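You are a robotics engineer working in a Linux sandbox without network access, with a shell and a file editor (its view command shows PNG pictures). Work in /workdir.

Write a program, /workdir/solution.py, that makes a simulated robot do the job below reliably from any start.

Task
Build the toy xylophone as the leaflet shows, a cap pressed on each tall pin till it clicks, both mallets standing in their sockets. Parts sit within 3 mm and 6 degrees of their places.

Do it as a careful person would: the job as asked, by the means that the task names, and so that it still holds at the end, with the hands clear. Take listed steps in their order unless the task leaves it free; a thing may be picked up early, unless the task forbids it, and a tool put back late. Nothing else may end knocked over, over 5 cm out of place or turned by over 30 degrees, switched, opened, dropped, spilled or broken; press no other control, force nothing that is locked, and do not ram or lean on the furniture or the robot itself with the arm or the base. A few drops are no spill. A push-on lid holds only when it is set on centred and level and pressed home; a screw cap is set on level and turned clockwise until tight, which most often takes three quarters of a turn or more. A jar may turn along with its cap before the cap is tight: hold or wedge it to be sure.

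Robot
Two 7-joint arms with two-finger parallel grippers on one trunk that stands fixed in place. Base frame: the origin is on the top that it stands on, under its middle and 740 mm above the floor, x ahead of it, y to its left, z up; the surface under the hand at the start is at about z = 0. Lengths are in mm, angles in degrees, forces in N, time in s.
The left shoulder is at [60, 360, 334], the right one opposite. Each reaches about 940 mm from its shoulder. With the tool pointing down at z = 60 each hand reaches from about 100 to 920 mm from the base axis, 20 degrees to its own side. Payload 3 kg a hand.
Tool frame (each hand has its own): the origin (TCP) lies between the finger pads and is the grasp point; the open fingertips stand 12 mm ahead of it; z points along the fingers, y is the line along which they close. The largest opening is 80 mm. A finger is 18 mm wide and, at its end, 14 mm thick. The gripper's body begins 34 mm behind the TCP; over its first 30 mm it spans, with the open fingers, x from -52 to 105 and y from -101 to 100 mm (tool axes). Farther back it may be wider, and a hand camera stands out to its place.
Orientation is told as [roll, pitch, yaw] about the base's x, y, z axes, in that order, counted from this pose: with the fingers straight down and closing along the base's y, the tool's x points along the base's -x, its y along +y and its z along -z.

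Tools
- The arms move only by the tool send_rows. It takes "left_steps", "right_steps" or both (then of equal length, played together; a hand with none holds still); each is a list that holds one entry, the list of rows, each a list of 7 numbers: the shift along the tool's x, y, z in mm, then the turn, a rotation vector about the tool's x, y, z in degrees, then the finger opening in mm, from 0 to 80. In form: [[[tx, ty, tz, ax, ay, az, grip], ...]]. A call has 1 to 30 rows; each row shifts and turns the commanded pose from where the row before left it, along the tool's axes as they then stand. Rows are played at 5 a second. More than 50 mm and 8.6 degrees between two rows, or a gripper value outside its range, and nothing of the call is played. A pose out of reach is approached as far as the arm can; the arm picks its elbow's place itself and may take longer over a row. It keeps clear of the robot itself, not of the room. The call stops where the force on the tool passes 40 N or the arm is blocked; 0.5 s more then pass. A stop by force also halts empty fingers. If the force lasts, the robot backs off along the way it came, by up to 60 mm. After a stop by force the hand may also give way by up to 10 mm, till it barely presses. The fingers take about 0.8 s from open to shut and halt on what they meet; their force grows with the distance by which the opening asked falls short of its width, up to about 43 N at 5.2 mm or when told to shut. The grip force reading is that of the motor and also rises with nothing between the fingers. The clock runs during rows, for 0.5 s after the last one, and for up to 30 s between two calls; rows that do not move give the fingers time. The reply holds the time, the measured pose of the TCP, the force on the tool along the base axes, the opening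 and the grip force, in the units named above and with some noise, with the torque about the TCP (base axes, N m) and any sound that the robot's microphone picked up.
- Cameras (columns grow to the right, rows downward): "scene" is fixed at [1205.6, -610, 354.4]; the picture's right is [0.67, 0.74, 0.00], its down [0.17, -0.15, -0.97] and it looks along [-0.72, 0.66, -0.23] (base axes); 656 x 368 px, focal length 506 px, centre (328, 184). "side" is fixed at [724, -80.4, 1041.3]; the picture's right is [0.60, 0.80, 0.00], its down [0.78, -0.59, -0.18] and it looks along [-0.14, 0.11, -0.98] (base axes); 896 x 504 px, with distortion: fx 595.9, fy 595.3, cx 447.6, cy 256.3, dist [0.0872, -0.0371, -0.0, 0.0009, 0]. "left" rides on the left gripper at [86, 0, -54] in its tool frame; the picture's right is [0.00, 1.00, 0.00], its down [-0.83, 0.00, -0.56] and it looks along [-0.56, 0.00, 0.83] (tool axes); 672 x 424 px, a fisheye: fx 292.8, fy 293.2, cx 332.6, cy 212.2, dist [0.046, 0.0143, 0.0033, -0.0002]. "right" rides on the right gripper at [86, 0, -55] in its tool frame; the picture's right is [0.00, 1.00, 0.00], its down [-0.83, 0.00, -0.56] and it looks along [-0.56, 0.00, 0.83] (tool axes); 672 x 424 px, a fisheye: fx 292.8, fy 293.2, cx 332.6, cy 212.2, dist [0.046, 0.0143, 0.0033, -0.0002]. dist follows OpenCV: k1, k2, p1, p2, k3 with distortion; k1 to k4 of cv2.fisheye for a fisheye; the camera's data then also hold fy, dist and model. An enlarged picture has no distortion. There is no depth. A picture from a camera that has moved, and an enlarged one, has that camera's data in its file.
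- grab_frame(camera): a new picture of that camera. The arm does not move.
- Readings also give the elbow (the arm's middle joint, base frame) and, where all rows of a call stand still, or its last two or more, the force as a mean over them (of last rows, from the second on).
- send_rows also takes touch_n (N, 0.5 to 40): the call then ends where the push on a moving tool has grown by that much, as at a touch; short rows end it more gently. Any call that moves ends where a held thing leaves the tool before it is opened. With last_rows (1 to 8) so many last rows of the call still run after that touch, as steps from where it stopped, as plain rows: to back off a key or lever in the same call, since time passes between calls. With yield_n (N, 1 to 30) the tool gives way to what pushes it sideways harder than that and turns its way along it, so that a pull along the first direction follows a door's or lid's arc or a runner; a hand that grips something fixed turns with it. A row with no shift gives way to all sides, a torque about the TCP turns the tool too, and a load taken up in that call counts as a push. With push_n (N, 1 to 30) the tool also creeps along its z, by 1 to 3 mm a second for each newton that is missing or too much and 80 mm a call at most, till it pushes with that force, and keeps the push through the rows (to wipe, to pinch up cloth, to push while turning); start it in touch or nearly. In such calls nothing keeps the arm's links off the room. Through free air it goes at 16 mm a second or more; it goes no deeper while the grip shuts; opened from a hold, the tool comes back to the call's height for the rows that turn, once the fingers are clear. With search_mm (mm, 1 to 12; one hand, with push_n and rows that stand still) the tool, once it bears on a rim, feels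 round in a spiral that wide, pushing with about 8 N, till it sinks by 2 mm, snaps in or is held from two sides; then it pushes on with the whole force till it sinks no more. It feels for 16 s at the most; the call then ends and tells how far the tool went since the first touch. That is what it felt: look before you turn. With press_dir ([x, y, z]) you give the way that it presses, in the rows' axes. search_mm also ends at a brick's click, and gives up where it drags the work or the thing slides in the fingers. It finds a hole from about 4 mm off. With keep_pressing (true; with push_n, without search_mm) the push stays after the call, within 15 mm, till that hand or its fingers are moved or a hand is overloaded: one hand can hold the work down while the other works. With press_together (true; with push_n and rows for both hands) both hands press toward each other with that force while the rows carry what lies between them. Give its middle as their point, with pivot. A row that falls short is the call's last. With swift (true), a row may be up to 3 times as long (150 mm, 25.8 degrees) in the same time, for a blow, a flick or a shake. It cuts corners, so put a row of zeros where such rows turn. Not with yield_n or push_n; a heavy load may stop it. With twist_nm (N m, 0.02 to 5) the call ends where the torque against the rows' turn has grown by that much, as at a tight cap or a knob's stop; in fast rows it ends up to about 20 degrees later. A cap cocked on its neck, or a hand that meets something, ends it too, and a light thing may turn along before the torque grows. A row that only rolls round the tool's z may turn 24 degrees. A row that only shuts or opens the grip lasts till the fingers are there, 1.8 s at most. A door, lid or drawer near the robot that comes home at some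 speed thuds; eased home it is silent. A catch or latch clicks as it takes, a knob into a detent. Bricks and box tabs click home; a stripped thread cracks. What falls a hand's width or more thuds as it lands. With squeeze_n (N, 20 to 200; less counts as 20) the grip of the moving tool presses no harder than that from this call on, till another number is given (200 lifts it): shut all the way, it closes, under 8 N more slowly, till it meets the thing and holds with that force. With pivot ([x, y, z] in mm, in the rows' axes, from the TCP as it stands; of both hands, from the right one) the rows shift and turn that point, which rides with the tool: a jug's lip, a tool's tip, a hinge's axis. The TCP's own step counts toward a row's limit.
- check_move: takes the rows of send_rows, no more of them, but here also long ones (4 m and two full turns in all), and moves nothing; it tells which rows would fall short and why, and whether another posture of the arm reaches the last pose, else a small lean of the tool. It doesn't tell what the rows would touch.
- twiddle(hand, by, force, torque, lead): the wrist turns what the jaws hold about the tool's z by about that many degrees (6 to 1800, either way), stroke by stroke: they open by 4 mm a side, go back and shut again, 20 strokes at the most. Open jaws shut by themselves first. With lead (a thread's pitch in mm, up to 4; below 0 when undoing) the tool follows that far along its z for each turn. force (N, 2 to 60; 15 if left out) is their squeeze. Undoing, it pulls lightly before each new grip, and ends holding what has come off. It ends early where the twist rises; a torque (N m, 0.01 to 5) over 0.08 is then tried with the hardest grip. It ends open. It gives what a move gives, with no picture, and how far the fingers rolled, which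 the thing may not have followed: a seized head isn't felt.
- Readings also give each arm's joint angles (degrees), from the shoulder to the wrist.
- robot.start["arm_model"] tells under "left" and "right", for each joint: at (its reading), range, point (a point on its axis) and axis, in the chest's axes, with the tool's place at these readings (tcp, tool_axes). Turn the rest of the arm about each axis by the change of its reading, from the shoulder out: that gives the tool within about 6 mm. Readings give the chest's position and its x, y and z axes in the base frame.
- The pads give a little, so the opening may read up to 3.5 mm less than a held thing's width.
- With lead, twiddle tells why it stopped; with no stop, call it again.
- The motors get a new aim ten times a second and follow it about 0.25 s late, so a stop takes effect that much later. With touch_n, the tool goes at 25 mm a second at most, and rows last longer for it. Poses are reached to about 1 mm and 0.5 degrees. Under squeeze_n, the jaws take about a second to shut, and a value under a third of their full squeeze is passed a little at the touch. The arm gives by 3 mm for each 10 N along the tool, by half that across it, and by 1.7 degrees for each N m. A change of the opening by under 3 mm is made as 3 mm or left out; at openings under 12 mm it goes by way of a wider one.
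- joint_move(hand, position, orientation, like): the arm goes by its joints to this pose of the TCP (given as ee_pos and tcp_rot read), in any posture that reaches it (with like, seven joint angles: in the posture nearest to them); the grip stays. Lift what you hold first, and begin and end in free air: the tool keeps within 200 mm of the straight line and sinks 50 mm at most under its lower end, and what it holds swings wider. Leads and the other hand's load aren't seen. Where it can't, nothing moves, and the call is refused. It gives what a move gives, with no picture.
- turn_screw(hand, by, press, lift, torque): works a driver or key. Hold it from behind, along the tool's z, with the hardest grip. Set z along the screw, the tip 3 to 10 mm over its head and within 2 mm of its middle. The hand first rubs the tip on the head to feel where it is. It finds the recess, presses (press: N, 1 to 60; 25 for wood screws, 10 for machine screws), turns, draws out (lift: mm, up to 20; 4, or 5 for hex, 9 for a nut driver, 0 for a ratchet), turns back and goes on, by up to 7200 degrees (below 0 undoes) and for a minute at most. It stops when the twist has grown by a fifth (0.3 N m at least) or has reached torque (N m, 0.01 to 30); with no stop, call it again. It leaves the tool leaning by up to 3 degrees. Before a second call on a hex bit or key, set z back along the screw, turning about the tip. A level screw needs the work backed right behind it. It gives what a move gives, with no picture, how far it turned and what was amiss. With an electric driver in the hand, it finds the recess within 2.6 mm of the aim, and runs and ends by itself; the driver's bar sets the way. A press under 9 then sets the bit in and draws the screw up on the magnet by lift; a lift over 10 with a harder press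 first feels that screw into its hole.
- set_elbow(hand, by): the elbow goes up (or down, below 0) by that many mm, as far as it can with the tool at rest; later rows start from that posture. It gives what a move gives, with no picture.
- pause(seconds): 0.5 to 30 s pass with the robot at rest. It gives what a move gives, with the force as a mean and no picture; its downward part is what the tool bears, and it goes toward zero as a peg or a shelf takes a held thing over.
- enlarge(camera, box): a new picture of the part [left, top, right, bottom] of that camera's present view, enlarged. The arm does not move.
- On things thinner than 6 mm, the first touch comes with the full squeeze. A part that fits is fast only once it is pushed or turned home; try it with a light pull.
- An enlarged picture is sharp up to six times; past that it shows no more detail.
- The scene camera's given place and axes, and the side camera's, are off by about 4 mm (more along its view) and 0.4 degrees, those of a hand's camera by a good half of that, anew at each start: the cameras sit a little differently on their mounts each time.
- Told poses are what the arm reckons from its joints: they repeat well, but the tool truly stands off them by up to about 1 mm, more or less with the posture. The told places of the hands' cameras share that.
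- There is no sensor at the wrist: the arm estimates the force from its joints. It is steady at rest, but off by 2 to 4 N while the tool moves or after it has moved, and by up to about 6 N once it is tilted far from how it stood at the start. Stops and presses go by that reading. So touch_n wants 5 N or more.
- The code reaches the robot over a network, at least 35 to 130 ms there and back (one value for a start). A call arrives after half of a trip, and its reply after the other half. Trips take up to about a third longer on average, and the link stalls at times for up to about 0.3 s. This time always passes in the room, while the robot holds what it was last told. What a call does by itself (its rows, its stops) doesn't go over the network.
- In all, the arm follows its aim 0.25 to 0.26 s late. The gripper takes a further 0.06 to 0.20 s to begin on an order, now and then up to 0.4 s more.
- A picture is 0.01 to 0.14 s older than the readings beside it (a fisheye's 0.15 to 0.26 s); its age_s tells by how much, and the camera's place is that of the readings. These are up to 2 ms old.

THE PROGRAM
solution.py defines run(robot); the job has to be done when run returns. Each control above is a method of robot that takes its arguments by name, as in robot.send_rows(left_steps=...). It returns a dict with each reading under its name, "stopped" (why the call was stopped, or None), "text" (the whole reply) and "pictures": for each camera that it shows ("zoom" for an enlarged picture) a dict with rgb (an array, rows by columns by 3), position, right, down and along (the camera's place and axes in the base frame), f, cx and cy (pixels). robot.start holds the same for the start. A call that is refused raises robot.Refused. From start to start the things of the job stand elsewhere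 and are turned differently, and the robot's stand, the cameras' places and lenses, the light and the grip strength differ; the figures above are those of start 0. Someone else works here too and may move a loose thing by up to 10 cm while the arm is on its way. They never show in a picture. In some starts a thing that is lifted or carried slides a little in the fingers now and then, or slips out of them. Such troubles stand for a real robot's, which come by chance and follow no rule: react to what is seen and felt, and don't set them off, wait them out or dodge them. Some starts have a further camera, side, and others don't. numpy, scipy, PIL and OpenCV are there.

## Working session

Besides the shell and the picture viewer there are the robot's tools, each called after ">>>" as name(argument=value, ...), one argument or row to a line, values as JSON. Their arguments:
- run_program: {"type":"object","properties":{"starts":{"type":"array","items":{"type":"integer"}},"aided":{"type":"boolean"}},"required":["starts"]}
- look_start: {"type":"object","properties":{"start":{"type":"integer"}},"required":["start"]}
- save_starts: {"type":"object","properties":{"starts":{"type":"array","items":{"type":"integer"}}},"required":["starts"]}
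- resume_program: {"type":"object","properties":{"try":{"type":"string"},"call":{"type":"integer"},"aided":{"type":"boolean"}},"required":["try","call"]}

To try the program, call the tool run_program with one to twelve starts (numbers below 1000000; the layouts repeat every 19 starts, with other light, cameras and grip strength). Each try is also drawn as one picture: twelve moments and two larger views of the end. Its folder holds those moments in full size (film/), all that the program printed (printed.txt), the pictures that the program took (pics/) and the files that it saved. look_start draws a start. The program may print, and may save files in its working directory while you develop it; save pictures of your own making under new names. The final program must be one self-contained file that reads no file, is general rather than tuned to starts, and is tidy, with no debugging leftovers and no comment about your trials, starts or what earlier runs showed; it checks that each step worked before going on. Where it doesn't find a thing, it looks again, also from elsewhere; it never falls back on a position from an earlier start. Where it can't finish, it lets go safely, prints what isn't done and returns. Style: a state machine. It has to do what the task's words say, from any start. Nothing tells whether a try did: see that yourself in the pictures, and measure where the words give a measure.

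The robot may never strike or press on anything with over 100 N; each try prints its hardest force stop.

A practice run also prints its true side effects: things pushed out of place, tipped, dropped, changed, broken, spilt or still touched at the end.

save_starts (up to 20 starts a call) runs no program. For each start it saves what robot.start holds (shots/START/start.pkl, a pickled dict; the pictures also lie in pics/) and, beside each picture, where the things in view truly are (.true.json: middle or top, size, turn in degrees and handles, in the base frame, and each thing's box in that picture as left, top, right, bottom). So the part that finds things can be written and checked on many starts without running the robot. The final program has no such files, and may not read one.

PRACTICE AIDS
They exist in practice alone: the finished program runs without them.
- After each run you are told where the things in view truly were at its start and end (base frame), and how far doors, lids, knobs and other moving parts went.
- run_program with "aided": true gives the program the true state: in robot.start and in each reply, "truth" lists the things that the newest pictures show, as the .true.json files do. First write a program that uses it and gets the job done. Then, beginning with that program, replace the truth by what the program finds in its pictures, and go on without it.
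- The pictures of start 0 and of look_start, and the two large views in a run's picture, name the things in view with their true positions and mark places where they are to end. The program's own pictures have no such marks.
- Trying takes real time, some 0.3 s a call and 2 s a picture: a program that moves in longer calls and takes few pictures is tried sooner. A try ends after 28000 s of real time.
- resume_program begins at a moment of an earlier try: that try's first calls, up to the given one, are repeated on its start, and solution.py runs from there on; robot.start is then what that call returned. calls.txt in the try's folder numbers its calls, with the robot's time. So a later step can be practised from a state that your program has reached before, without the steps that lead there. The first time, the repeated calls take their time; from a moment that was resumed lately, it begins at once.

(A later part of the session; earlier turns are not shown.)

```bash
cd /workdir && cat src/g_plan.py
```

```text
# ---------------------------------------------------------------- planning

RELAY_COST = 14.0


def box_gap(points, boxes):
    """The least distance of any point from any box; below 0 if one lies inside."""
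    low, high = np.array(boxes, float).transpose(2, 0, 1)
    near = points[((points > low.min(0) - 30) & (points < high.max(0) + 30)).all(1)]
    outside = np.maximum(low - near[:, None], near[:, None] - high)
    gaps = np.linalg.norm(np.maximum(outside, 0), axis=-1) + np.minimum(outside.max(-1), 0)
    return float(gaps.min(initial=30))


def line_gap(points, a, b):
    along = np.clip((points - a) @ (b - a) / ((b - a) @ (b - a)), 0, 1)
    return float(np.linalg.norm(points - a - along[:, None] * (b - a), axis=1).min(initial=500))


def lowest(tool, boxes):
    ranges = np.array(boxes, float) * tool.R[2][:, None]
    return float(tool.p[2] + ranges.min(2).sum(1).min())


def shortfall(value, wanted, unit_size):
    return (max(wanted - value, 0) / unit_size) ** 2


@dataclass
class Reach:
    """A way to put a hand somewhere, and how much speaks against it."""
    cost: float
    arm: Arm
    tool: Pose
    opening: float
    part: Part = None
    grip: Pose = None


class Planner:
    """Weighs tool poses and paths against the things on the table and the reach of the arms."""

    def __init__(self, scene, arms):
        self.scene, self.arms = scene, arms
        bases = [lathe(*[(80, z) for z in steps(20, 380, 30)], centre=arm.shoulder) for arm in arms]
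        self.trunk = np.vstack([*bases, lathe(*[(55, z) for z in steps(10, 105, 20)])])
        self.refresh()

    def refresh(self, without=None):
        self.points = self.scene.obstacles(without)
        self.tall = self.points[self.points[:, 2] > 80]

    def gaps(self, arm, tool, opening):
        """The room around the fingers, the hand and the links behind it."""
        local, fingers = tool.inverse(self.points), finger_boxes(opening)
        elbow, wrist, _ = arm.posture(tool)
        flange, back = tool((0, 0, -130)), tool((0, 0, -240))
        links = min(line_gap(self.tall, a, b) - radius for a, b, radius in ((flange, back, 55), (back, wrist, 60), (wrist, elbow, 70)))
        return (min(box_gap(local, fingers), lowest(tool, fingers) + 3),
                min(box_gap(local, HAND_BOXES), lowest(tool, HAND_BOXES)), min(links, wrist[2] - 60))

    def strain(self, arm, tool):
        """What speaks against a pose from the arm's side alone."""
        _, wrist, roll = arm.posture(tool)
        reach, off_centre = np.linalg.norm(wrist - arm.shoulder), abs(roll + 45)
        if not 215 < reach < 697 or off_centre > 148:
            return np.inf
        return (shortfall(-reach, -640, 15) + shortfall(reach, 270, 20) + shortfall(-off_centre, -110, 15)
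                + shortfall(box_gap(tool.inverse(self.trunk), HAND_BOXES), 30, 10))

    def cost(self, arm, tool, opening):
        strain = self.strain(arm, tool)
        if strain == np.inf:
            return strain
        fingers, hand, links = self.gaps(arm, tool, opening)
        if fingers < -1 or hand < -5 or links < 0:
            return np.inf
        return strain + shortfall(fingers, 2.5, 0.7) + shortfall(hand, 8, 2) + shortfall(links, 30, 8)

    def jaws(self, part, tool):
        """The opening, and the shift along it, that leave the most room on both sides of both fingertips."""
        local = tool.inverse(self.points)
        local = local[(np.abs(local) < 60).all(1)]
        choices = [(play, 0.0) for play in (6, 4, 2.5, 1.5)] + [(play + 2, side * 2) for play in (2.5, 1.5) for side in (-1, 1)]

        def room(choice):
            play, shift = choice
            return min(box_gap(local - (0, shift, 0), finger_boxes(part.width + 2 * play)), play - abs(shift)) + 0.01 * play

        play, shift = max(choices, key=room)
        return part.width + 2 * play, shift, play - abs(shift)

    def seating(self, arm, step, grip):
        """The ways in which an arm can bring a part that it holds by `grip` to its seat, best first."""
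        seat, part, ways = self.scene.frame @ step.seat, step.part, []
        if isinstance(part, Bar):
            targets = [(seat.nudged(rz=yaw).nudged(rx=roll), (roll / 2.5) ** 2) for yaw in (0, 180) for roll in (0, -2, 2, -4, 4)]
            targets = [(t.raised(ON_RAILS + BAR_HEIGHT / 2 + 0.8 - fingertip_height(t @ grip)), c) for t, c in targets]
        else:
            axis = "rz" if isinstance(part, Cap) else "rx"
            targets = [(seat.nudged(**{axis: yaw}), 0.0) for yaw in range(0, 360, 15)]
        opening = (2 * BALL_RADIUS if isinstance(part, Mallet) else part.width) + 8
        for target, effort in targets:
            tool = target @ grip
            effort += abs(arm.posture(tool)[2] - arm.posture(arm.pose)[2]) / 200
            ways.append(Reach(effort + self.cost(arm, tool, opening), arm, tool, opening, part, grip))
        return sorted((way for way in ways if way.cost < np.inf), key=lambda way: way.cost)

    def other(self, arm):
        return self.arms[arm is self.arms[0]]

    def onward_cost(self, arm, step, grip):
        """What speaks against seating a part without setting it down in between."""
        lean = angle_between(grip.R[:, 2], -UP)
        if isinstance(step.part, Mallet):
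            fit_to_pass = grip.R[0, 0] > 0 and 50 < grip.p[0] < 90
            ways = self.seating(self.other(arm), step, Mallet.by_ball) if fit_to_pass else []
        elif isinstance(step.part, Cap):
            ways = self.seating(arm, step, grip) if lean < 7 and grip.p[2] < 15 else []
        else:
            ways = self.seating(arm, step, grip) if lean < 16 and abs(grip.p[0]) < 32 and fingertip_height(grip) > -4.5 else []
        return ways[0].cost if ways else np.inf

    def pickups(self, step, parts, direct=False):
        """Yields the ways to pick up one of these parts, best first, counting what it takes to seat it afterwards."""
        self.refresh()
        ideal = min(self.onward_cost(arm, step, step.part.grips()[0][0]) for arm in self.arms)
        ways = []
        for part in parts:
            self.refresh(part)
            for grip, effort in part.grips():
                tool = part.pose @ grip
                arms = [arm for arm in self.arms if self.strain(arm, tool) < np.inf]
                if arms:
                    opening, shift, play = self.jaws(part, tool)
                    tool = tool.nudged(y=shift)
                for arm in arms:
                    cost = effort + self.cost(arm, tool, opening) + shortfall(play, 2.5, 0.7) + arm.pose.distance(tool) / 400
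                    cost += abs(arm.posture(tool)[2] - arm.posture(arm.pose)[2]) / 200
                    if cost < np.inf:
                        ways.append((cost, len(ways), False, Reach(cost, arm, tool, opening, part, grip)))
        heapq.heapify(ways)
        while ways:
            cost, number, counted, way = heapq.heappop(ways)
            if counted:
                yield way
                continue
            self.refresh(way.part)
            onward = self.onward_cost(way.arm, step, way.grip) - min(ideal, 1e3)
            way.cost += onward if direct else min(onward, RELAY_COST)
            if way.cost < np.inf:
                heapq.heappush(ways, (way.cost, number, True, way))

    def set_downs(self, arm, step):
        """Yields free places on the table for the held part from which it can be taken straight to its seat."""
        self.refresh()
        part, ways = arm.part, []
        things = cKDTree(self.points[self.points[:, 2] < 80, :2])
        outline_points = part.cloud[::3]
        low, high = self.scene.trodden.min(0), self.scene.trodden.max(0)
        for x, y, yaw in itertools.product(steps(low[0], high[0], 20), steps(low[1], high[1], 20), range(0, 360, 30)):
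            pose = part.lying(x, y, yaw)
            room = things.query((x, y))[0] > 20 and things.query(pose(outline_points)[:, :2])[0].min()
            if room > 12 and self.scene.on_table(pose(outline_points[[0, -1]])):
                tool = pose @ arm.grip
                strain = self.strain(arm, tool) + min(20, *(self.strain(self.other(arm), tool.nudged(rz=r)) for r in (0, 180)))
                ways.append(Reach(strain + shortfall(room, 35, 8) + arm.pose.distance(tool) / 200, arm, tool, part.width + 10, part))
        spares = []
        for way in sorted(ways, key=lambda way: way.cost)[:40]:
            self.refresh()
            if self.cost(arm, way.tool, way.opening) < 15:
                trial = copy.copy(part)
                trial.pose = way.tool @ arm.grip.inverse
                onward = next(self.pickups(step, [trial], direct=True), None) if len(spares) < 8 else None
                if onward and onward.cost < RELAY_COST:
                    yield way
                else:
                    spares.append(way)
        yield from spares

    def hand_overs(self, giver):
        """Poses of a mallet between the two hands, best first."""
        self.refresh()
        along, ways = unit((0, giver.side, -1)), []
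        for x, y, z in itertools.product((460, 520, 580), (-150, -50, 50, 150), (205, 260, 330)):
            mallet = Pose((x, y, z), axes(along, (0, giver.side, 1)))
            taking = self.taking(mallet)
            cost = self.cost(giver, mallet @ giver.grip, 30) + self.cost(self.other(giver), taking, 45) + z / 40
            room = np.linalg.norm(self.points - mallet((STICK_END, 0, 0)), axis=1).min()
            ways.append((cost + shortfall(room, 70, 10) + abs(x - 520) / 100 + abs(y - 50 * giver.side) / 200, len(ways), mallet))
        return [mallet for cost, _, mallet in sorted(ways) if cost < np.inf]

    @staticmethod
    def taking(mallet):
        """The tool pose that takes a mallet by its ball, the camera on the robot's side."""
        return Pose(mallet(Mallet.by_ball.p), axes((-1, 0, 0), mallet.R[:, 0]))

    def room(self, arm, tool):
        """The least gap around a travelling hand and what it holds."""
        fingers, hand, links = self.gaps(arm, tool, max(arm.opening, arm.asked))
        if not arm.part:
            return min(fingers, hand, links)
        pose = tool @ arm.grip.inverse
        extents = [list(zip(s.points.min(0), s.points.max(0))) for s in arm.part.solids]
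        return min(fingers, hand, links, box_gap(pose.inverse(self.points), extents), lowest(pose, extents))

    def routes(self, arm, goal):
        """Yields clear paths to a pose, the plainest first."""
        self.refresh()
        start = arm.pose
        needed = min(12.0, self.room(arm, start) - 1, self.room(arm, goal) - 1)
        aside = self.scene.leaflet.R[:, 0] if self.scene.leaflet else np.array([1.0, 0, 0])
        low, top = sorted((start.p[2], goal.p[2]))
        for height, detour in itertools.product((None, top, max(top, low + 120), max(top, 340)), (0, 80, 160, 280)):
            a, b = (pose if height is None else pose.raised(height - pose.p[2]) for pose in (start, goal))
            path = arm.path(a, b, [(a.p + b.p) / 2 + detour * aside])
            if height is not None:
                path = arm.path(start, a) + path + arm.path(b, goal)
            within = all(215 < np.linalg.norm(arm.posture(pose)[1] - arm.shoulder) < 705 for pose in path[1:])
            if within and all(self.room(arm, pose) >= needed for pose in path):
                yield path
```

```bash
cd /workdir && sed -n 1,290p src/h_builder.py
```

```text
# ---------------------------------------------------------------- the state machine

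WORK_AREA = (400.0, 0.0), 440.0
OUTLOOKS = [("left", (430, 270, 400, -90)), ("right", (450, -290, 400, 90)), ("right", (560, -60, 380, 150)),
            ("left", (560, 120, 380, -150)), ("left", (480, 100, 380, 0)), ("right", (480, -150, 380, 0)),
            ("left", (450, 100, 380, 60)), ("right", (450, -200, 380, -70))]
HOVER, LOW_LOOK, WIDE = 85.0, 28.0, 50.0
MOST_TROUBLES = 10


class Builder:
    """Each state is a method that does its work and returns the next state, or None at the end."""

    def __init__(self, robot):
        self.arms = [Arm(robot, name, self.take_readings) for name in ("left", "right")]
        self.scene = Scene()
        self.planner = Planner(self.scene, self.arms)
        self.step = self.way = self.last_seen = None
        self.troubles = self.inspections = 0

    def run(self):
        state = self.survey
        while state:
            try:
                state = state()
            except Trouble as trouble:
                state = self.after(trouble)
        for step in self.scene.steps:
            if not step.done:
                print("Not done:", step.words)

    # ---- helpers

    def take_readings(self, reply):
        for arm in self.arms:
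            arm.read(reply)

    def route(self, arm, goal, then=()):
        """A clear path to `goal` from which the poses `then` can be reached as well, or None."""
        onward = [pose for a, b in zip([goal, *then], then) for pose in arm.path(a, b)[1:]]
        for path in itertools.islice(self.planner.routes(arm, goal), 3):
            if arm.can_follow(path + onward, arm.asked):
                return path
            if onward and arm.can_follow(path, arm.asked):
                break
        return None

    def travel(self, arm, goal, then=()):
        """Takes a hand to a pose. Returns False, without moving, if there is no way."""
        path = self.route(arm, goal, then)
        if path:
            arm.follow(path)
            arm.raise_elbow()
            if arm.pose.distance(goal) > 4:
                arm.move(goal)
        return bool(path)

    def engage(self, arm):
        """Makes `arm` the working arm and moves the other out of its way."""
        self.arm, other = arm, self.planner.other(arm)
        if other.pose.distance(other.park) > 20 and not self.travel(other, other.park):
            raise Trouble(f"the {other.name} arm finds no way to stand aside")

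    def outlooks(self):
        """Yields views of the whole table from one place after another."""
        for name, place in OUTLOOKS:
            self.engage(next(arm for arm in self.arms if arm.name == name))
            self.arm.asked = 80.0
            if self.travel(self.arm, pointing_down(*place)):
                yield self.arm.look()

    def views_of(self, point, heights=(130, 190, 130, 190)):
        """Yields views of a place on the table by the working arm, from several sides."""
        arm = self.arm
        outward = (np.asarray(point) - arm.shoulder) * (1, 1, 0)
        spot = arm.shoulder + unit(outward) * np.clip(np.linalg.norm(outward), 380, 640)
        turns = (-75, -25, 25, 75) if arm.side * heading(outward) < 0 else (75, 25, -25, -75)
        for height, by in zip(heights, turns):
            for more in (0, 60, 160):
                if self.travel(arm, pointing_down(*spot[:2], height + more, heading(outward) + by - 15 * arm.side)):
                    yield arm.look()
                    break

    def candidates(self):
        return [part for part in self.scene.loose if part.like(self.step.part)]

    def held_covers(self, arm):
        return [solid.at(arm.held_pose()) for solid in arm.part.solids if solid.look != "hole"] if arm.part else []

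    def measure_grip(self, arm):
        """Sees how the part sits between the fingers now. It may have slid or swung about the line of the jaws."""
        part, view, pose = arm.part, arm.look_closely(), arm.held_pose()
        if isinstance(part, Cap):
            pose = Pose(pose.p, axes(arm.pose.R[:, 0], pose.R[:, 2]))
        solids, pinch = part.solids + part.details, arm.pose.nudged(z=4)
        best = first = fit([view], solids, pose, part.in_hand, (2.5, 1.5, 0.8, 0.5))
        if first.support < 0.8:
            starts = [pinch.nudged(x=shift, ry=lean) @ pinch.inverse @ pose for shift in (0, -6, 6) for lean in (0, -7, 7, -15, 15)]
            loose = (8, 0.5, 4, 0.5, 6, 0.5) if isinstance(part, Bar) else (3, 1, 3, 0, 4, 2 * isinstance(part, Mallet))
            other = max((fit([view], solids, start, loose, (4, 2.5, 1.5, 0.8, 0.5)) for start in starts), key=lambda f: f.support)
            best = other if other.support > max(first.support + 0.1, 0.65) else first
        if best.support > 0.5:
            arm.grip = best.pose.inverse @ arm.pose

    def measure_frame(self, arm):
        """Measures the frame from where the hand is; if it is not where it was, looks for it from higher up."""
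        view = arm.look()
        if self.scene.track_frame([view], self.held_covers(arm)):
            return view
        for view in self.views_of(self.scene.frame.p, (260,) * 4):
            found = self.scene.find_frame(view, self.scene.frame.p, 160)
            if found:
                self.scene.frame = found.pose
                break
        raise Trouble("the frame is not where it was")

    def tick_off(self):
        self.step.done, self.last_seen = True, None
        return self.choose

    def lay_down(self, arm):
        """Lays the held part on a free place of the table. Returns whether there was one."""
        part = arm.part
        for way in itertools.islice(self.planner.set_downs(arm, self.step), 12):
            if self.travel(arm, way.tool.raised(60), [way.tool]):
                arm.move(way.tool.raised(10), 15)
                arm.feel(way.tool, 6)
                part.pose = way.tool @ arm.grip.inverse
                arm.let_go(way.opening)
                self.scene.loose.append(part)
                self.retreat(arm, HOVER)
                return True
        return False

    def retreat(self, arm, by):
        arm.move(arm.pose.raised(min(by, 15)), 8)
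        arm.move(arm.pose.raised(by - 15))

    # ---- states: getting to know the table

    def survey(self):
        """Finds the leaflet's stand and the frame."""
        for arm in self.arms:
            arm.move(arm.pose.raised(400 - arm.pose.p[2]))
        views, leaflets, frames = [], [], []
        for view in self.outlooks():
            views.append(view)
            leaflets += filter(None, [self.scene.find_leaflet(view, *WORK_AREA)])
            self.scene.leaflet = best_fit(leaflets).pose if leaflets else None
            frames += filter(None, [self.scene.find_frame(view, *WORK_AREA)])
            if len(views) >= 3 and leaflets and frames:
                break
        if not frames:
            print("The frame is nowhere to be seen.")
            return self.finish
        self.scene.frame = best_fit(frames).pose
        self.scene.scan(views[0], *WORK_AREA)
        self.scene.note_table()
        return self.calibrate

    def calibrate(self):
        """Learns where each camera truly sits on its hand from views of the frame."""
        scene = self.scene
        for arm in sorted(self.arms, key=lambda arm: arm is not self.arm):
            self.engage(arm)
            views = list(self.views_of(scene.frame.p))
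            found = best_fit(filter(None, (scene.find_frame(view, scene.frame.p, 120) for view in views[-1:])))
            frame = found.pose if found else scene.frame
            for fine, spans in ((False, (6, 4, 2.5)), (True, (1.5, 1, 0.8))):
                result = fit(views, scene.frame_solids(fine), frame, ON_TABLE, spans, scene.covers(), (3, 3, 4, 0.15, 0.15, 0.15))
                frame, arm.mount = result.pose, arm.mount @ result.mount
                for view in views:
                    view.camera = view.camera @ result.mount
            if result.support < 0.6 or len(views) < 3:
                arm.mount = Pose()
                raise Trouble(f"the {arm.name} camera's views of the frame do not agree")
            scene.frame = frame
            if scene.leaflet:
                near = fit(views, [leaflet_solid()], scene.leaflet, (10, 3, 0, 0, 0, 2), (12, 6, 3, 2))
                scene.leaflet = near.pose if near.quality > 0.6 and near.length > 200 else scene.leaflet
        return self.choose

    # ---- states: fetching a part

    def choose(self):
        """Takes the next step of the leaflet and brings a hand over a part for it."""
        self.step = next((s for s in self.scene.steps if not s.done), None)
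        if not self.step:
            return self.inspect
        if not self.candidates():
            return self.search
        for self.way in itertools.islice(self.planner.pickups(self.step, self.candidates()), 60):
            self.engage(self.way.arm)
            self.arm.asked = WIDE
            if self.travel(self.arm, self.way.tool.raised(HOVER), [self.way.tool]):
                return self.aim
        self.scene.loose = [part for part in self.scene.loose if not part.like(self.step.part)]
        raise Trouble(f"no hand gets at the {self.step.part.name}")

    def search(self):
        """Looks for a part that is not where it was: first nearby, then over the whole table."""
        if self.last_seen is not None:
            self.arm.asked = 80.0
            for view in self.views_of(self.last_seen, (220,) * 4):
                self.scene.scan(view, self.last_seen, 220)
                if self.candidates():
                    return self.choose
        for view in self.outlooks():
            self.scene.scan(view, *WORK_AREA)
            if self.candidates():
                return self.choose
        print(f"No {self.step.part.name} is to be seen.")
        return self.finish

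    def aim(self):
        """Looks at the part and its neighbours from above and settles on a grip."""
        self.last_seen = self.way.part.pose.p
        seen = self.scene.scan(self.arm.look(), self.last_seen, 130)
        near = [part for part in self.candidates() if part in seen and np.linalg.norm(part.pose.p - self.last_seen) < 15]
        if not near:
            self.scene.forget(self.way.part)
            raise Trouble(f"the {self.step.part.name} is not where it was")
        hover = self.arm.pose
        for way in itertools.islice(self.planner.pickups(self.step, near), 60):
            if way.arm is self.arm and self.travel(self.arm, way.tool.raised(HOVER), [way.tool]):
                self.way = way
                return self.grasp
        raise Trouble(f"no grip on the {self.step.part.name} from {hover.p.round()}")

    def grasp(self):
        """Looks once more from just above the part, then takes it and lifts it."""
        arm, way, part = self.arm, self.way, self.way.part
        arm.asked = way.opening
        arm.move(way.tool.raised(LOW_LOOK), 20)
        freedom = {Bar: ON_TABLE, Cap: (9, 9, 0, 0, 0, 0), Mallet: (3, 3, 0, 0, 0, 2)}[type(part)]
        seen = fit([arm.look()], part.solids, part.pose, freedom, (3, 1.5, 1))
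        if seen.quality < 0.45:
            self.retreat(arm, HOVER - LOW_LOOK)
            self.scene.scan(arm.look(), self.last_seen, 160)
            raise Trouble(f"the {part.name} is not between the fingers")
        tool, part.pose = seen.pose @ part.pose.inverse @ way.tool, seen.pose
        arm.settle(tool.raised(14))
        if arm.feel(tool, 7) > 2.5:
            raise Trouble(f"a finger touched something beside the {part.name}")
        arm.set_fingers(0)
        if abs(arm.opening - part.width + 1.3) > 2.2:
            arm.set_fingers(way.opening)
            raise Trouble(f"the fingers did not close on the {part.name}")
        grip = part.pose.inverse @ arm.pose
        arm.part, arm.grip = part, Pose(grip.p - grip.R[:, 1] * (grip.p @ grip.R[:, 1]), grip.R)
        self.scene.forget(part)
        self.retreat(arm, 70)
        return self.deliver

    def deliver(self):
        """Decides where the held part goes: to its seat, to the other hand, or on the table for a better grip."""
        arm, step = self.arm, self.step
        if isinstance(arm.part, Mallet) and angle_between(arm.grip.R[:, 2], (1, 0, 0)) < 45:
            return self.seat_mallet
        if not isinstance(arm.part, Mallet):
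            self.measure_grip(arm)
        self.planner.refresh()
        ideal = min(self.planner.onward_cost(a, step, step.part.grips()[0][0]) for a in self.arms)
        cost = self.planner.onward_cost(arm, step, arm.grip)
        if cost == np.inf or cost > ideal + RELAY_COST + 5:
            return self.set_down
        return {Bar: self.seat_bar, Cap: self.seat_cap, Mallet: self.hand_over}[type(arm.part)]

    def set_down(self):
        """Lays the held part on the table, to take it up anew."""
        if not self.lay_down(self.arm):
            raise Trouble(f"there is no place to set the {self.arm.part.name} down")
        return self.choose

    # ---- states: seating a part

    def line_up(self, lift):
        """Brings the held part `lift` above its seat, by what the camera shows of both. Returns the way in, or None."""
        arm, step = self.arm, self.step
        self.planner.refresh()
        for way in self.planner.seating(arm, step, arm.grip)[:12]:
            if self.travel(arm, way.tool.raised(lift + 10), [way.tool]):
                break
        else:
            return None
        self.last_seen = way.tool.p
        target = self.scene.frame.inverse @ way.tool @ arm.grip.inverse
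        for _ in range(3):
            self.measure_grip(arm)
```

```bash
cd /workdir && sed -n 290,500p src/h_builder.py; cat dev/trace.py dev/dbg.py; cat dev/t10.py; ls dev runs 2>/dev/null | head -120
```

```text
            self.measure_grip(arm)
            self.measure_frame(arm)
            before, way.tool = way.tool, self.scene.frame @ target @ arm.grip
            if way.tool.distance(before) < 3 and angle_between(way.tool.R[:, 2], before.R[:, 2]) < 2:
                arm.settle(way.tool.raised(lift))
                return way
            self.planner.refresh()
            if self.planner.cost(arm, way.tool, way.opening) == np.inf:
                break
            arm.move(way.tool.raised(lift + 10), 10)
        raise Trouble(f"the {arm.part.name} does not keep still over its seat")

    def seat_bar(self):
        """Threads the bar on its two pins and lets it slide down the last few mm, where the fingers have no room."""
        arm = self.arm
        lift = TALL_PIN_TOP + 2.5 - (RAIL_TOP + BAR_HEIGHT / 2 - fingertip_height(arm.grip) + 0.8)
        way = self.line_up(lift)
        if not way:
            return self.set_down
        if arm.feel(way.tool, 8) > 8 and self.step.troubles:
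            arm.press(8, search_mm=3)
        if arm.held_pose().p[2] - BAR_HEIGHT / 2 > SHORT_PIN_TOP - 3.5:
            raise Trouble(f"the {arm.part.name} stands on a pin")
        arm.let_go(way.opening)
        self.retreat(arm, 60)
        return self.check_bar

    def bar_offsets(self, view, step):
        """How far each hole of a bar is from where it belongs, or None if the bar is not seen near its seat."""
        bar, seat = step.part, self.scene.frame @ step.seat
        starts = [seat, seat.raised(4), seat.nudged(z=3, ry=4), seat.nudged(z=3, ry=-4)]
        fits = [fit([view], bar.solids[:1], start, (3, 3, 3, 1, 3, 2), (3, 1.5, 1)) for start in starts]
        best = max(fits, key=lambda f: f.support + 0.05 * (f is fits[0]))
        return best.pose(bar.holes) - seat(bar.holes) if best.quality > 0.5 else None

    def check_bar(self):
        """Sees whether the bar lies flat on both pins. If it looks high, the fingertips press it down and feel its height."""
        step = self.step
        offsets = self.bar_offsets(self.measure_frame(self.arm), step)
        if offsets is None or np.abs(offsets[:, :2]).max() > 2.5:
            raise Trouble(f"the {step.part.name} does not lie on its pins")
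        high, top = offsets[:, 2].max(), self.scene.frame(step.seat.p) + BAR_HEIGHT / 2 * UP
        if high > 2 and self.push_with_fingertips(top, high, 10) > 2:
            raise Trouble(f"the {step.part.name} hangs on its pins")
        return self.tick_off()

    def push_with_fingertips(self, top, margin, force):
        """Presses on a part whose top should come to `top`. Returns by how much it stays higher."""
        arm = self.arm
        tool = Pose(top + FINGER_TIP * UP, axes(arm.pose.R[:, 0], -UP))
        arm.set_fingers(0)
        arm.move(tool.raised(margin + 5), 12)
        arm.feel(tool.raised(-1), 7)
        arm.press(force)
        left = arm.pose.p[2] - tool.p[2]
        self.retreat(arm, 65)
        arm.set_fingers(WIDE)
        return left

    def seat_cap(self):
        """Puts the cap on its pin and presses till it clicks."""
        arm, step = self.arm, self.step
        way = self.line_up(TALL_PIN_TOP + 2.5 - (CAP_SEAT - CAP_HEIGHT / 2))
        if not way:
            return self.set_down
        arm.heard.clear()
        if arm.feel(way.tool, 8) > 5 and step.troubles:
            arm.press(10, search_mm=3)
        if arm.pose.p[2] - way.tool.p[2] > 5:
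            raise Trouble("the cap stands on its pin's tip")
        for force in (18, 30):
            if not self.clicked():
                arm.press(force)
        arm.let_go(way.opening)
        self.retreat(arm, 60)
        return self.check_cap

    def clicked(self):
        return any("snap" in sound or "click" in sound for sound in self.arm.heard)

    def sees_seated(self, view, step):
        seat = self.scene.frame @ step.seat
        seen = fit([view], step.part.solids[:1], seat, (2, 2, 2, 0, 0, 0), (4, 2, 1))
        return seen.quality > 0.45 and seen.pose.distance(seat) < 6

    def check_cap(self):
        """Sees whether the cap stayed on its pin, and presses again if no click was heard."""
        arm, step = self.arm, self.step
        for force in (28, 35, None):
            if not self.sees_seated(self.measure_frame(arm), step):
                raise Trouble("the cap is not on its pin")
            if self.clicked() or force is None:
                break
            self.push_with_fingertips(self.scene.frame(step.seat.p) + CAP_HEIGHT / 2 * UP, 5, force)
        if not self.clicked():
            print("No click was heard from", step.words)
        return self.tick_off()

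    def hand_over(self):
        """One hand offers the mallet by its stick, the other takes it by the ball."""
        giver, taker, part = self.arm, self.planner.other(self.arm), self.arm.part
        for pose in self.planner.hand_overs(giver)[:8]:
            if self.travel(giver, pose @ giver.grip):
                break
        else:
            raise Trouble("the mallet cannot be offered")
        self.last_seen, taker.asked = pose.p, WIDE
        if not self.travel(taker, self.planner.taking(pose).nudged(z=-70)):
            raise Trouble("the other hand does not get to the mallet")
        for back in (25, 0):
            view, covers = taker.look_closely(), [solid.at(giver.pose) for solid in hand_solids(giver.opening)]
            pose = giver.held_pose()
            ball = best_fit(fit([view], [part.ball], pose.nudged(x=x, z=z), (9, 1, 9, 0, 0, 0), (8, 4, 2, 1))
                            for x, z in ((0, 0), (0, -14), (0, 14), (-14, 0), (14, 0)))
            pinched = giver.pose((0, 0, 4.5))
            start = Pose(ball.pose.p, axes(pose.R[:, 1], pinched - ball.pose.p) @ axes((0, 1, 0), (1, 0, 0)).T)
            seen = fit([view], part.solids, start, (3, 1, 3, 0, 3, 0.5), (3, 1.5, 1), covers)
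            if ball.quality < 0.5:
                raise Trouble("the mallet's ball is not seen")
            giver.grip = seen.pose.inverse @ giver.pose
            taker.move(self.planner.taking(seen.pose).nudged(z=-back), 12)
        taker.move(self.planner.taking(seen.pose), 12)
        taker.set_fingers(0)
        if abs(taker.opening - 2 * BALL_RADIUS + 2) > 3:
            taker.set_fingers(WIDE)
            taker.move(taker.pose.nudged(z=-70))
            raise Trouble("the fingers did not close on the ball")
        taker.part, taker.grip = part, giver.held_pose().inverse @ taker.pose
        self.arm = taker
        giver.let_go(30)
        giver.move(giver.pose.nudged(z=-25), 10)
        giver.move(giver.pose.nudged(z=-45).raised(20))
        self.engage(taker)
        return self.seat_mallet

    def seat_mallet(self):
        """Lowers the mallet into its socket till it stands on the bottom."""
        arm = self.arm
        self.measure_grip(arm)
        way = self.line_up(SOCKET_TOP + 4 - PLATE_TOP)
        if not way:
            raise Trouble("the socket is out of reach")
        if arm.feel(way.tool.raised(-2), 7) > 15 and self.step.troubles:
            arm.press(8, search_mm=5)
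        if arm.pose.p[2] - way.tool.p[2] > 6:
            raise Trouble("the mallet stands on its socket's rim")
        arm.let_go(way.opening + 6)
        self.retreat(arm, 70)
        return self.check_mallet

    def check_mallet(self):
        if not self.sees_seated(self.measure_frame(self.arm), self.step):
            raise Trouble("the mallet does not stand in its socket")
        return self.tick_off()

    # ---- states: trouble and the end

    def after(self, trouble):
        """Counts a trouble and chooses between trying again and giving up."""
        print("Trouble:", trouble)
        counter = self.step or self
        counter.troubles += 1
        if counter.troubles > MOST_TROUBLES + 3:
            return None
        return self.finish if counter.troubles > MOST_TROUBLES else self.recover

    def recover(self):
        """Gets the hands into free air and takes up the work where it stands."""
        for arm in self.arms:
            if arm.part and arm.opening < 0.6 * arm.part.width:
                self.last_seen = arm.pose.p
                arm.let_go(WIDE)
            clear_height = 205 if isinstance(arm.part, Mallet) and arm.opening > 20 else 95
            if arm.pose.p[2] < clear_height - 15:
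                self.retreat(arm, clear_height - arm.pose.p[2])
        if not self.step:
            return self.survey
        self.engage(self.arm)
        if self.arm.part:
            return self.deliver
        self.scene.scan(self.arm.look(), self.arm.pose.p, 160)
        return self.choose

    def inspect(self):
        """Looks over the finished xylophone from several sides, and takes up again any step whose part is not there."""
        unseen, self.inspections = list(self.scene.steps), self.inspections + 1
        self.arm.asked = 80.0
        for view in self.views_of(self.scene.frame.p, (230,) * 4):
            self.scene.track_frame([view])
            unseen = [step for step in unseen if not self.sees_seated(view, step)]
            if not unseen:
                return self.finish
        for step in unseen:
            step.done = False
        return self.choose if self.inspections < 3 else self.finish

    def finish(self):
        """Puts down whatever is still held and takes both hands away."""
        for arm in sorted(self.arms, key=lambda arm: arm is not self.arm):
            if arm.part:
                self.lay_down(arm)
            arm.asked = arm.asked if arm.part else 80.0
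            self.travel(arm, arm.park)
        return None


def run(robot):
    Builder(robot).run()


# ======== dev tracing (not part of the final program)
import time as _time, pickle as _pickle, traceback as _tb, sys as _sys
_LOG=open('trace.txt','w');_S={'t':0,'n':0,'truth':[]}
def _log(*a): print(*a,file=_LOG,flush=True)
def _f(p): return '%s y%.1f t%.1f'%(np.round(p.p,1).tolist(),p.yaw,min(angle_between(p.R[:,2],UP),angle_between(p.R[:,2],-UP)))
class _Robot:
    def __init__(s,r): s._r=r;s.start=r.start;s.Refused=r.Refused
    def __getattr__(s,name):
        def call(**k):
            rep=getattr(s._r,name)(**k);_S['n']+=1;_S['t']=rep.get('t',_S['t'])
            if rep.get('truth'): _S['truth']=rep['truth']
            h='left' if 'left_steps' in k or k.get('hand')=='left' else 'right'
            opts={a:b for a,b in k.items() if 'steps' not in a and a!='press_dir'}
            if name in('send_rows','set_elbow','joint_move'):
                _log('  #%d %s %s %d %s ->'%(_S['n'],name[:4],h[0],len(k.get(h+'_steps',[[]])[0]),opts or ''),rep[h+'_ee_pos'],rep[h+'_tcp_rot'],'w',rep[h+'_grip_width'],'F',rep[h+'_force'],'q',[round(q) for q in rep[h+'_joint angles']],(rep['stopped'] or '')[:110],[l for l in rep['text'].splitlines() if l.startswith('heard')] or '')
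            elif name=='check_move':
                if 'fall short' in rep['text']: _log('  #%d check'%_S['n'],rep['text'][:200].replace('\n',' '))
            else: _log('  #%d'%_S['n'],name,k.get('camera'))
            return rep
        return call
_fit=fit
def fit(views,solids,pose,*a,**k):
    r=_fit(views,solids,pose,*a,**k);who=_sys._getframe(1).f_code.co_qualname
    if 'find' not in who:
        d=pose.inverse@r.pose
        _log('    fit',who.split('.')[1] if '.' in who else who,_f(r.pose),'d',np.round(d.p,2).tolist(),np.round(turn_of(d.R),1).tolist(),'n%d s%.2f f%.2f'%(r.length,r.support,r.fill),*(['mount',r.mount.p.round(2),turn_of(r.mount.R).round(2)] if r.mount.p.any() else []))
    return r
def _wrap(name):
    f=getattr(Builder,name)
    def g(self):
        _log('STATE',name,self.step.words if self.step else '',self.arm.name,'t=%.0f'%_S['t'],'cpu=%.0f'%_time.process_time())
        try: nxt=f(self)
        except Trouble as e: _log('TROUBLE',e);raise
        if name in('choose','aim') and self.way: _log('    way',self.way.arm.name,'cost %.1f'%self.way.cost,_f(self.way.tool),'open',self.way.opening,'grip',_f(self.way.grip))
        if name in('survey','calibrate'): _log('    frame',self.scene.frame and _f(self.scene.frame),'leaflet',self.scene.leaflet and _f(self.scene.leaflet),[(p.name,p.pose.p[:2].round().tolist()) for p in self.scene.loose])
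        return nxt
    setattr(Builder,name,g)
for _n in 'survey calibrate choose search aim grasp deliver set_down seat_bar check_bar seat_cap check_cap hand_over seat_mallet check_mallet recover inspect finish'.split(): _wrap(_n)
def run(robot):
    t=_time.time();b=Builder(_Robot(robot))
    try: b.run()
    except Exception: _log(_tb.format_exc());raise
    finally: _log('END real %.0f cpu %.0f'%(_time.time()-t,_time.process_time()),'done',sum(s.done for s in b.scene.steps),'troubles',sum(s.troubles for s in b.scene.steps))
import sys,json,glob,time;sys.path.insert(0,'/workdir/dev')
from main import *
NOM=Pose((86,0,-54),np.column_stack([(0,1,0),unit((-.83,0,-.56)),unit((-.56,0,.83))]))
def loadview(f,opening=26,mount=Pose()):
    p=json.load(open(f[:-4]+'.json'));p['rgb']=cv2.imread(f)[...,::-1].copy()
    cam=Pose(p['position'],np.column_stack([p[k] for k in("right","down","along")]))
    v=View(p,cam@NOM.inverse,opening,mount);v.tool=cam@NOM.inverse;return v
def canvas(v,z=2): return cv2.resize(np.clip(v.rgb,0,255).astype(np.uint8),None,fx=z,fy=z,interpolation=cv2.INTER_CUBIC)
def draw(im,v,solids,pose,covers=(),z=2,span=1):
    m=v.without(covers)
    for s in solids:
        e=find_edges(v,m,s,pose,span)
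        if not len(e.points): continue
        ok=e.found&(abs(e.misfit(pose,Pose()))<.3+.7*e.scale)
        for u,o in zip(v.pixels(pose(e.points)),ok):
            cv2.circle(im,tuple(np.round(((u+.5)*z-.5)*4).astype(int).tolist()),4,(0,255,0) if o else (255,0,255),-1,cv2.LINE_AA,2)
def save(ims,cols,out='/workdir/v/a.png',scale=1):
    h=max(i.shape[0] for i in ims);w=max(i.shape[1] for i in ims);M=np.zeros((-(-len(ims)//cols)*h,cols*w,3),np.uint8)
    for k,i in enumerate(ims): M[k//cols*h:k//cols*h+i.shape[0],k%cols*w:k%cols*w+i.shape[1]]=i
    cv2.imwrite(out,cv2.resize(M[...,::-1],None,fx=scale,fy=scale,interpolation=cv2.INTER_AREA))
import re,ast,os
def records(run):
    """every picture of a run with what the trace says about that moment"""
    d=f'/workdir/runs/{run}';fs=[f for f in sorted(glob.glob(d+'/pics/*.png'),key=lambda f:int(os.path.basename(f).split('_')[0])) if not os.path.basename(f).startswith('000')]
    out=[];tool={};op={};mount={'left':Pose(),'right':Pose()};st=words='';cam=None
    for i,l in enumerate(open(d+'/trace.txt')):
        if l.startswith('STATE'): m=re.match(r'STATE (\S+) (.*) (left|right) t=',l);st,words=m.group(1),m.group(2)
        m=re.match(r'  #\d+ (?:send|set_|join) (l|r) .*-> (\[.*?\]) (\[.*?\]) w (\S+)',l)
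        if m:
            h={'l':'left','r':'right'}[m.group(1)];tool[h]=Pose(ast.literal_eval(m.group(2)),Rotation.from_euler('xyz',ast.literal_eval(m.group(3)),degrees=True).as_matrix()@DOWN);op[h]=float(m.group(4))
        m=re.match(r'  #(\d+) (grab_frame|enlarge) (\w+)',l)
        if m:
            cam=m.group(3);out.append(dict(call=int(m.group(1)),file=fs[len(out)],state=st,words=words,arm=cam,tool=tool[cam],opening=op[cam],mount=mount[cam],zoom=m.group(2)=='enlarge',fits=[],after=[]))
        elif out:
            m=re.match(r'    fit (\S+) (\[.*?\]) y(\S+) .* s(\S+) f',l)
            if m: out[-1]['fits'].append((m.group(1),ast.literal_eval(m.group(2)),float(m.group(3)),float(m.group(4))))
            else: out[-1]['after'].append(l)
        m=re.search(r'mount \[(.*?)\] \[(.*?)\]',l)
        if m: mount[cam]=mount[cam]@Pose(np.array(m.group(1).split(),float),turn(*np.array(m.group(2).split(),float)))
    return out
def view_of(r):
    p=json.load(open(r['file'][:-4]+'.json'));p['rgb']=cv2.imread(r['file'])[...,::-1].copy()
    return View(p,r['tool'],r['opening'],r['mount'])
def scene_at(r,frame,plus=0):
    sc=Scene();sc.frame=frame
    k=[s.words for s in sc.steps].index(r['words'])+plus
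    for s in sc.steps[:k]: s.done=True
    return sc
def frame_of(r):
    f=[f for f in r['fits'] if f[0]=='track_frame'][-1];return upright(*f[1],f[2])
from dbg import *
ims=[]
for run in('016_start4','016_start2','016_start3','016_start6'):
    for r in records(run):
        if r['state']=='seat_mallet' and r['zoom'] and len(ims)<14:
            v=view_of(r);im=canvas(v,1);m=r['tool']@Mallet.by_ball.inverse
            for lean in(-10,0,10):
                u=v.pixels((r['tool'].nudged(ry=lean)@Mallet.by_ball.inverse)(np.array([[STICK_END,0,0]])))[0];cv2.line(im,(int(u[0])+40,int(u[1])),(int(u[0])+55,int(u[1])),(0,255,0) if lean==0 else (255,0,0) if lean>0 else (0,0,255),2)
            cv2.putText(im,run[-1]+' %d'%r['call'],(240,80),0,.6,(255,255,0),2);ims.append(im[60:540,236:436])
save(ims,7)
dev:
base.py
cam.py
capstat.py
col.py
data.py
dbg.py
fit1.py
fit_raw.pkl
fit_zoom.pkl
lay.py
lay2.py
main.py
mk.sh
mont.py
o1.py
o2.py
o3.py
o4.py
o5.py
o6.py
show.py
slips.py
sum.py
t1.py
t10.py
t2.py
t3.py
t4.py
t5.py
t6.py
t7.py
t8.py
t9.py
trace.py
x1.py
x2.py
x3.py
x4.py
xbase.py

runs:
002_start0
003_start0
004_start0
005_start0
006_start0
007_start3
009_start0
009_start1
009_start12
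009_start13
009_start14
009_start15
009_start16
009_start3
009_start4
009_start5
009_start7
009_start8
010_start0
011_start0
012_start0
013_start19
013_start20
013_start21
013_start23
013_start24
013_start25
013_start38
013_start39
014_start0
015_start0
015_start1
016_start2
016_start3
016_start4
016_start5
016_start6
016_start7
017_start7
```

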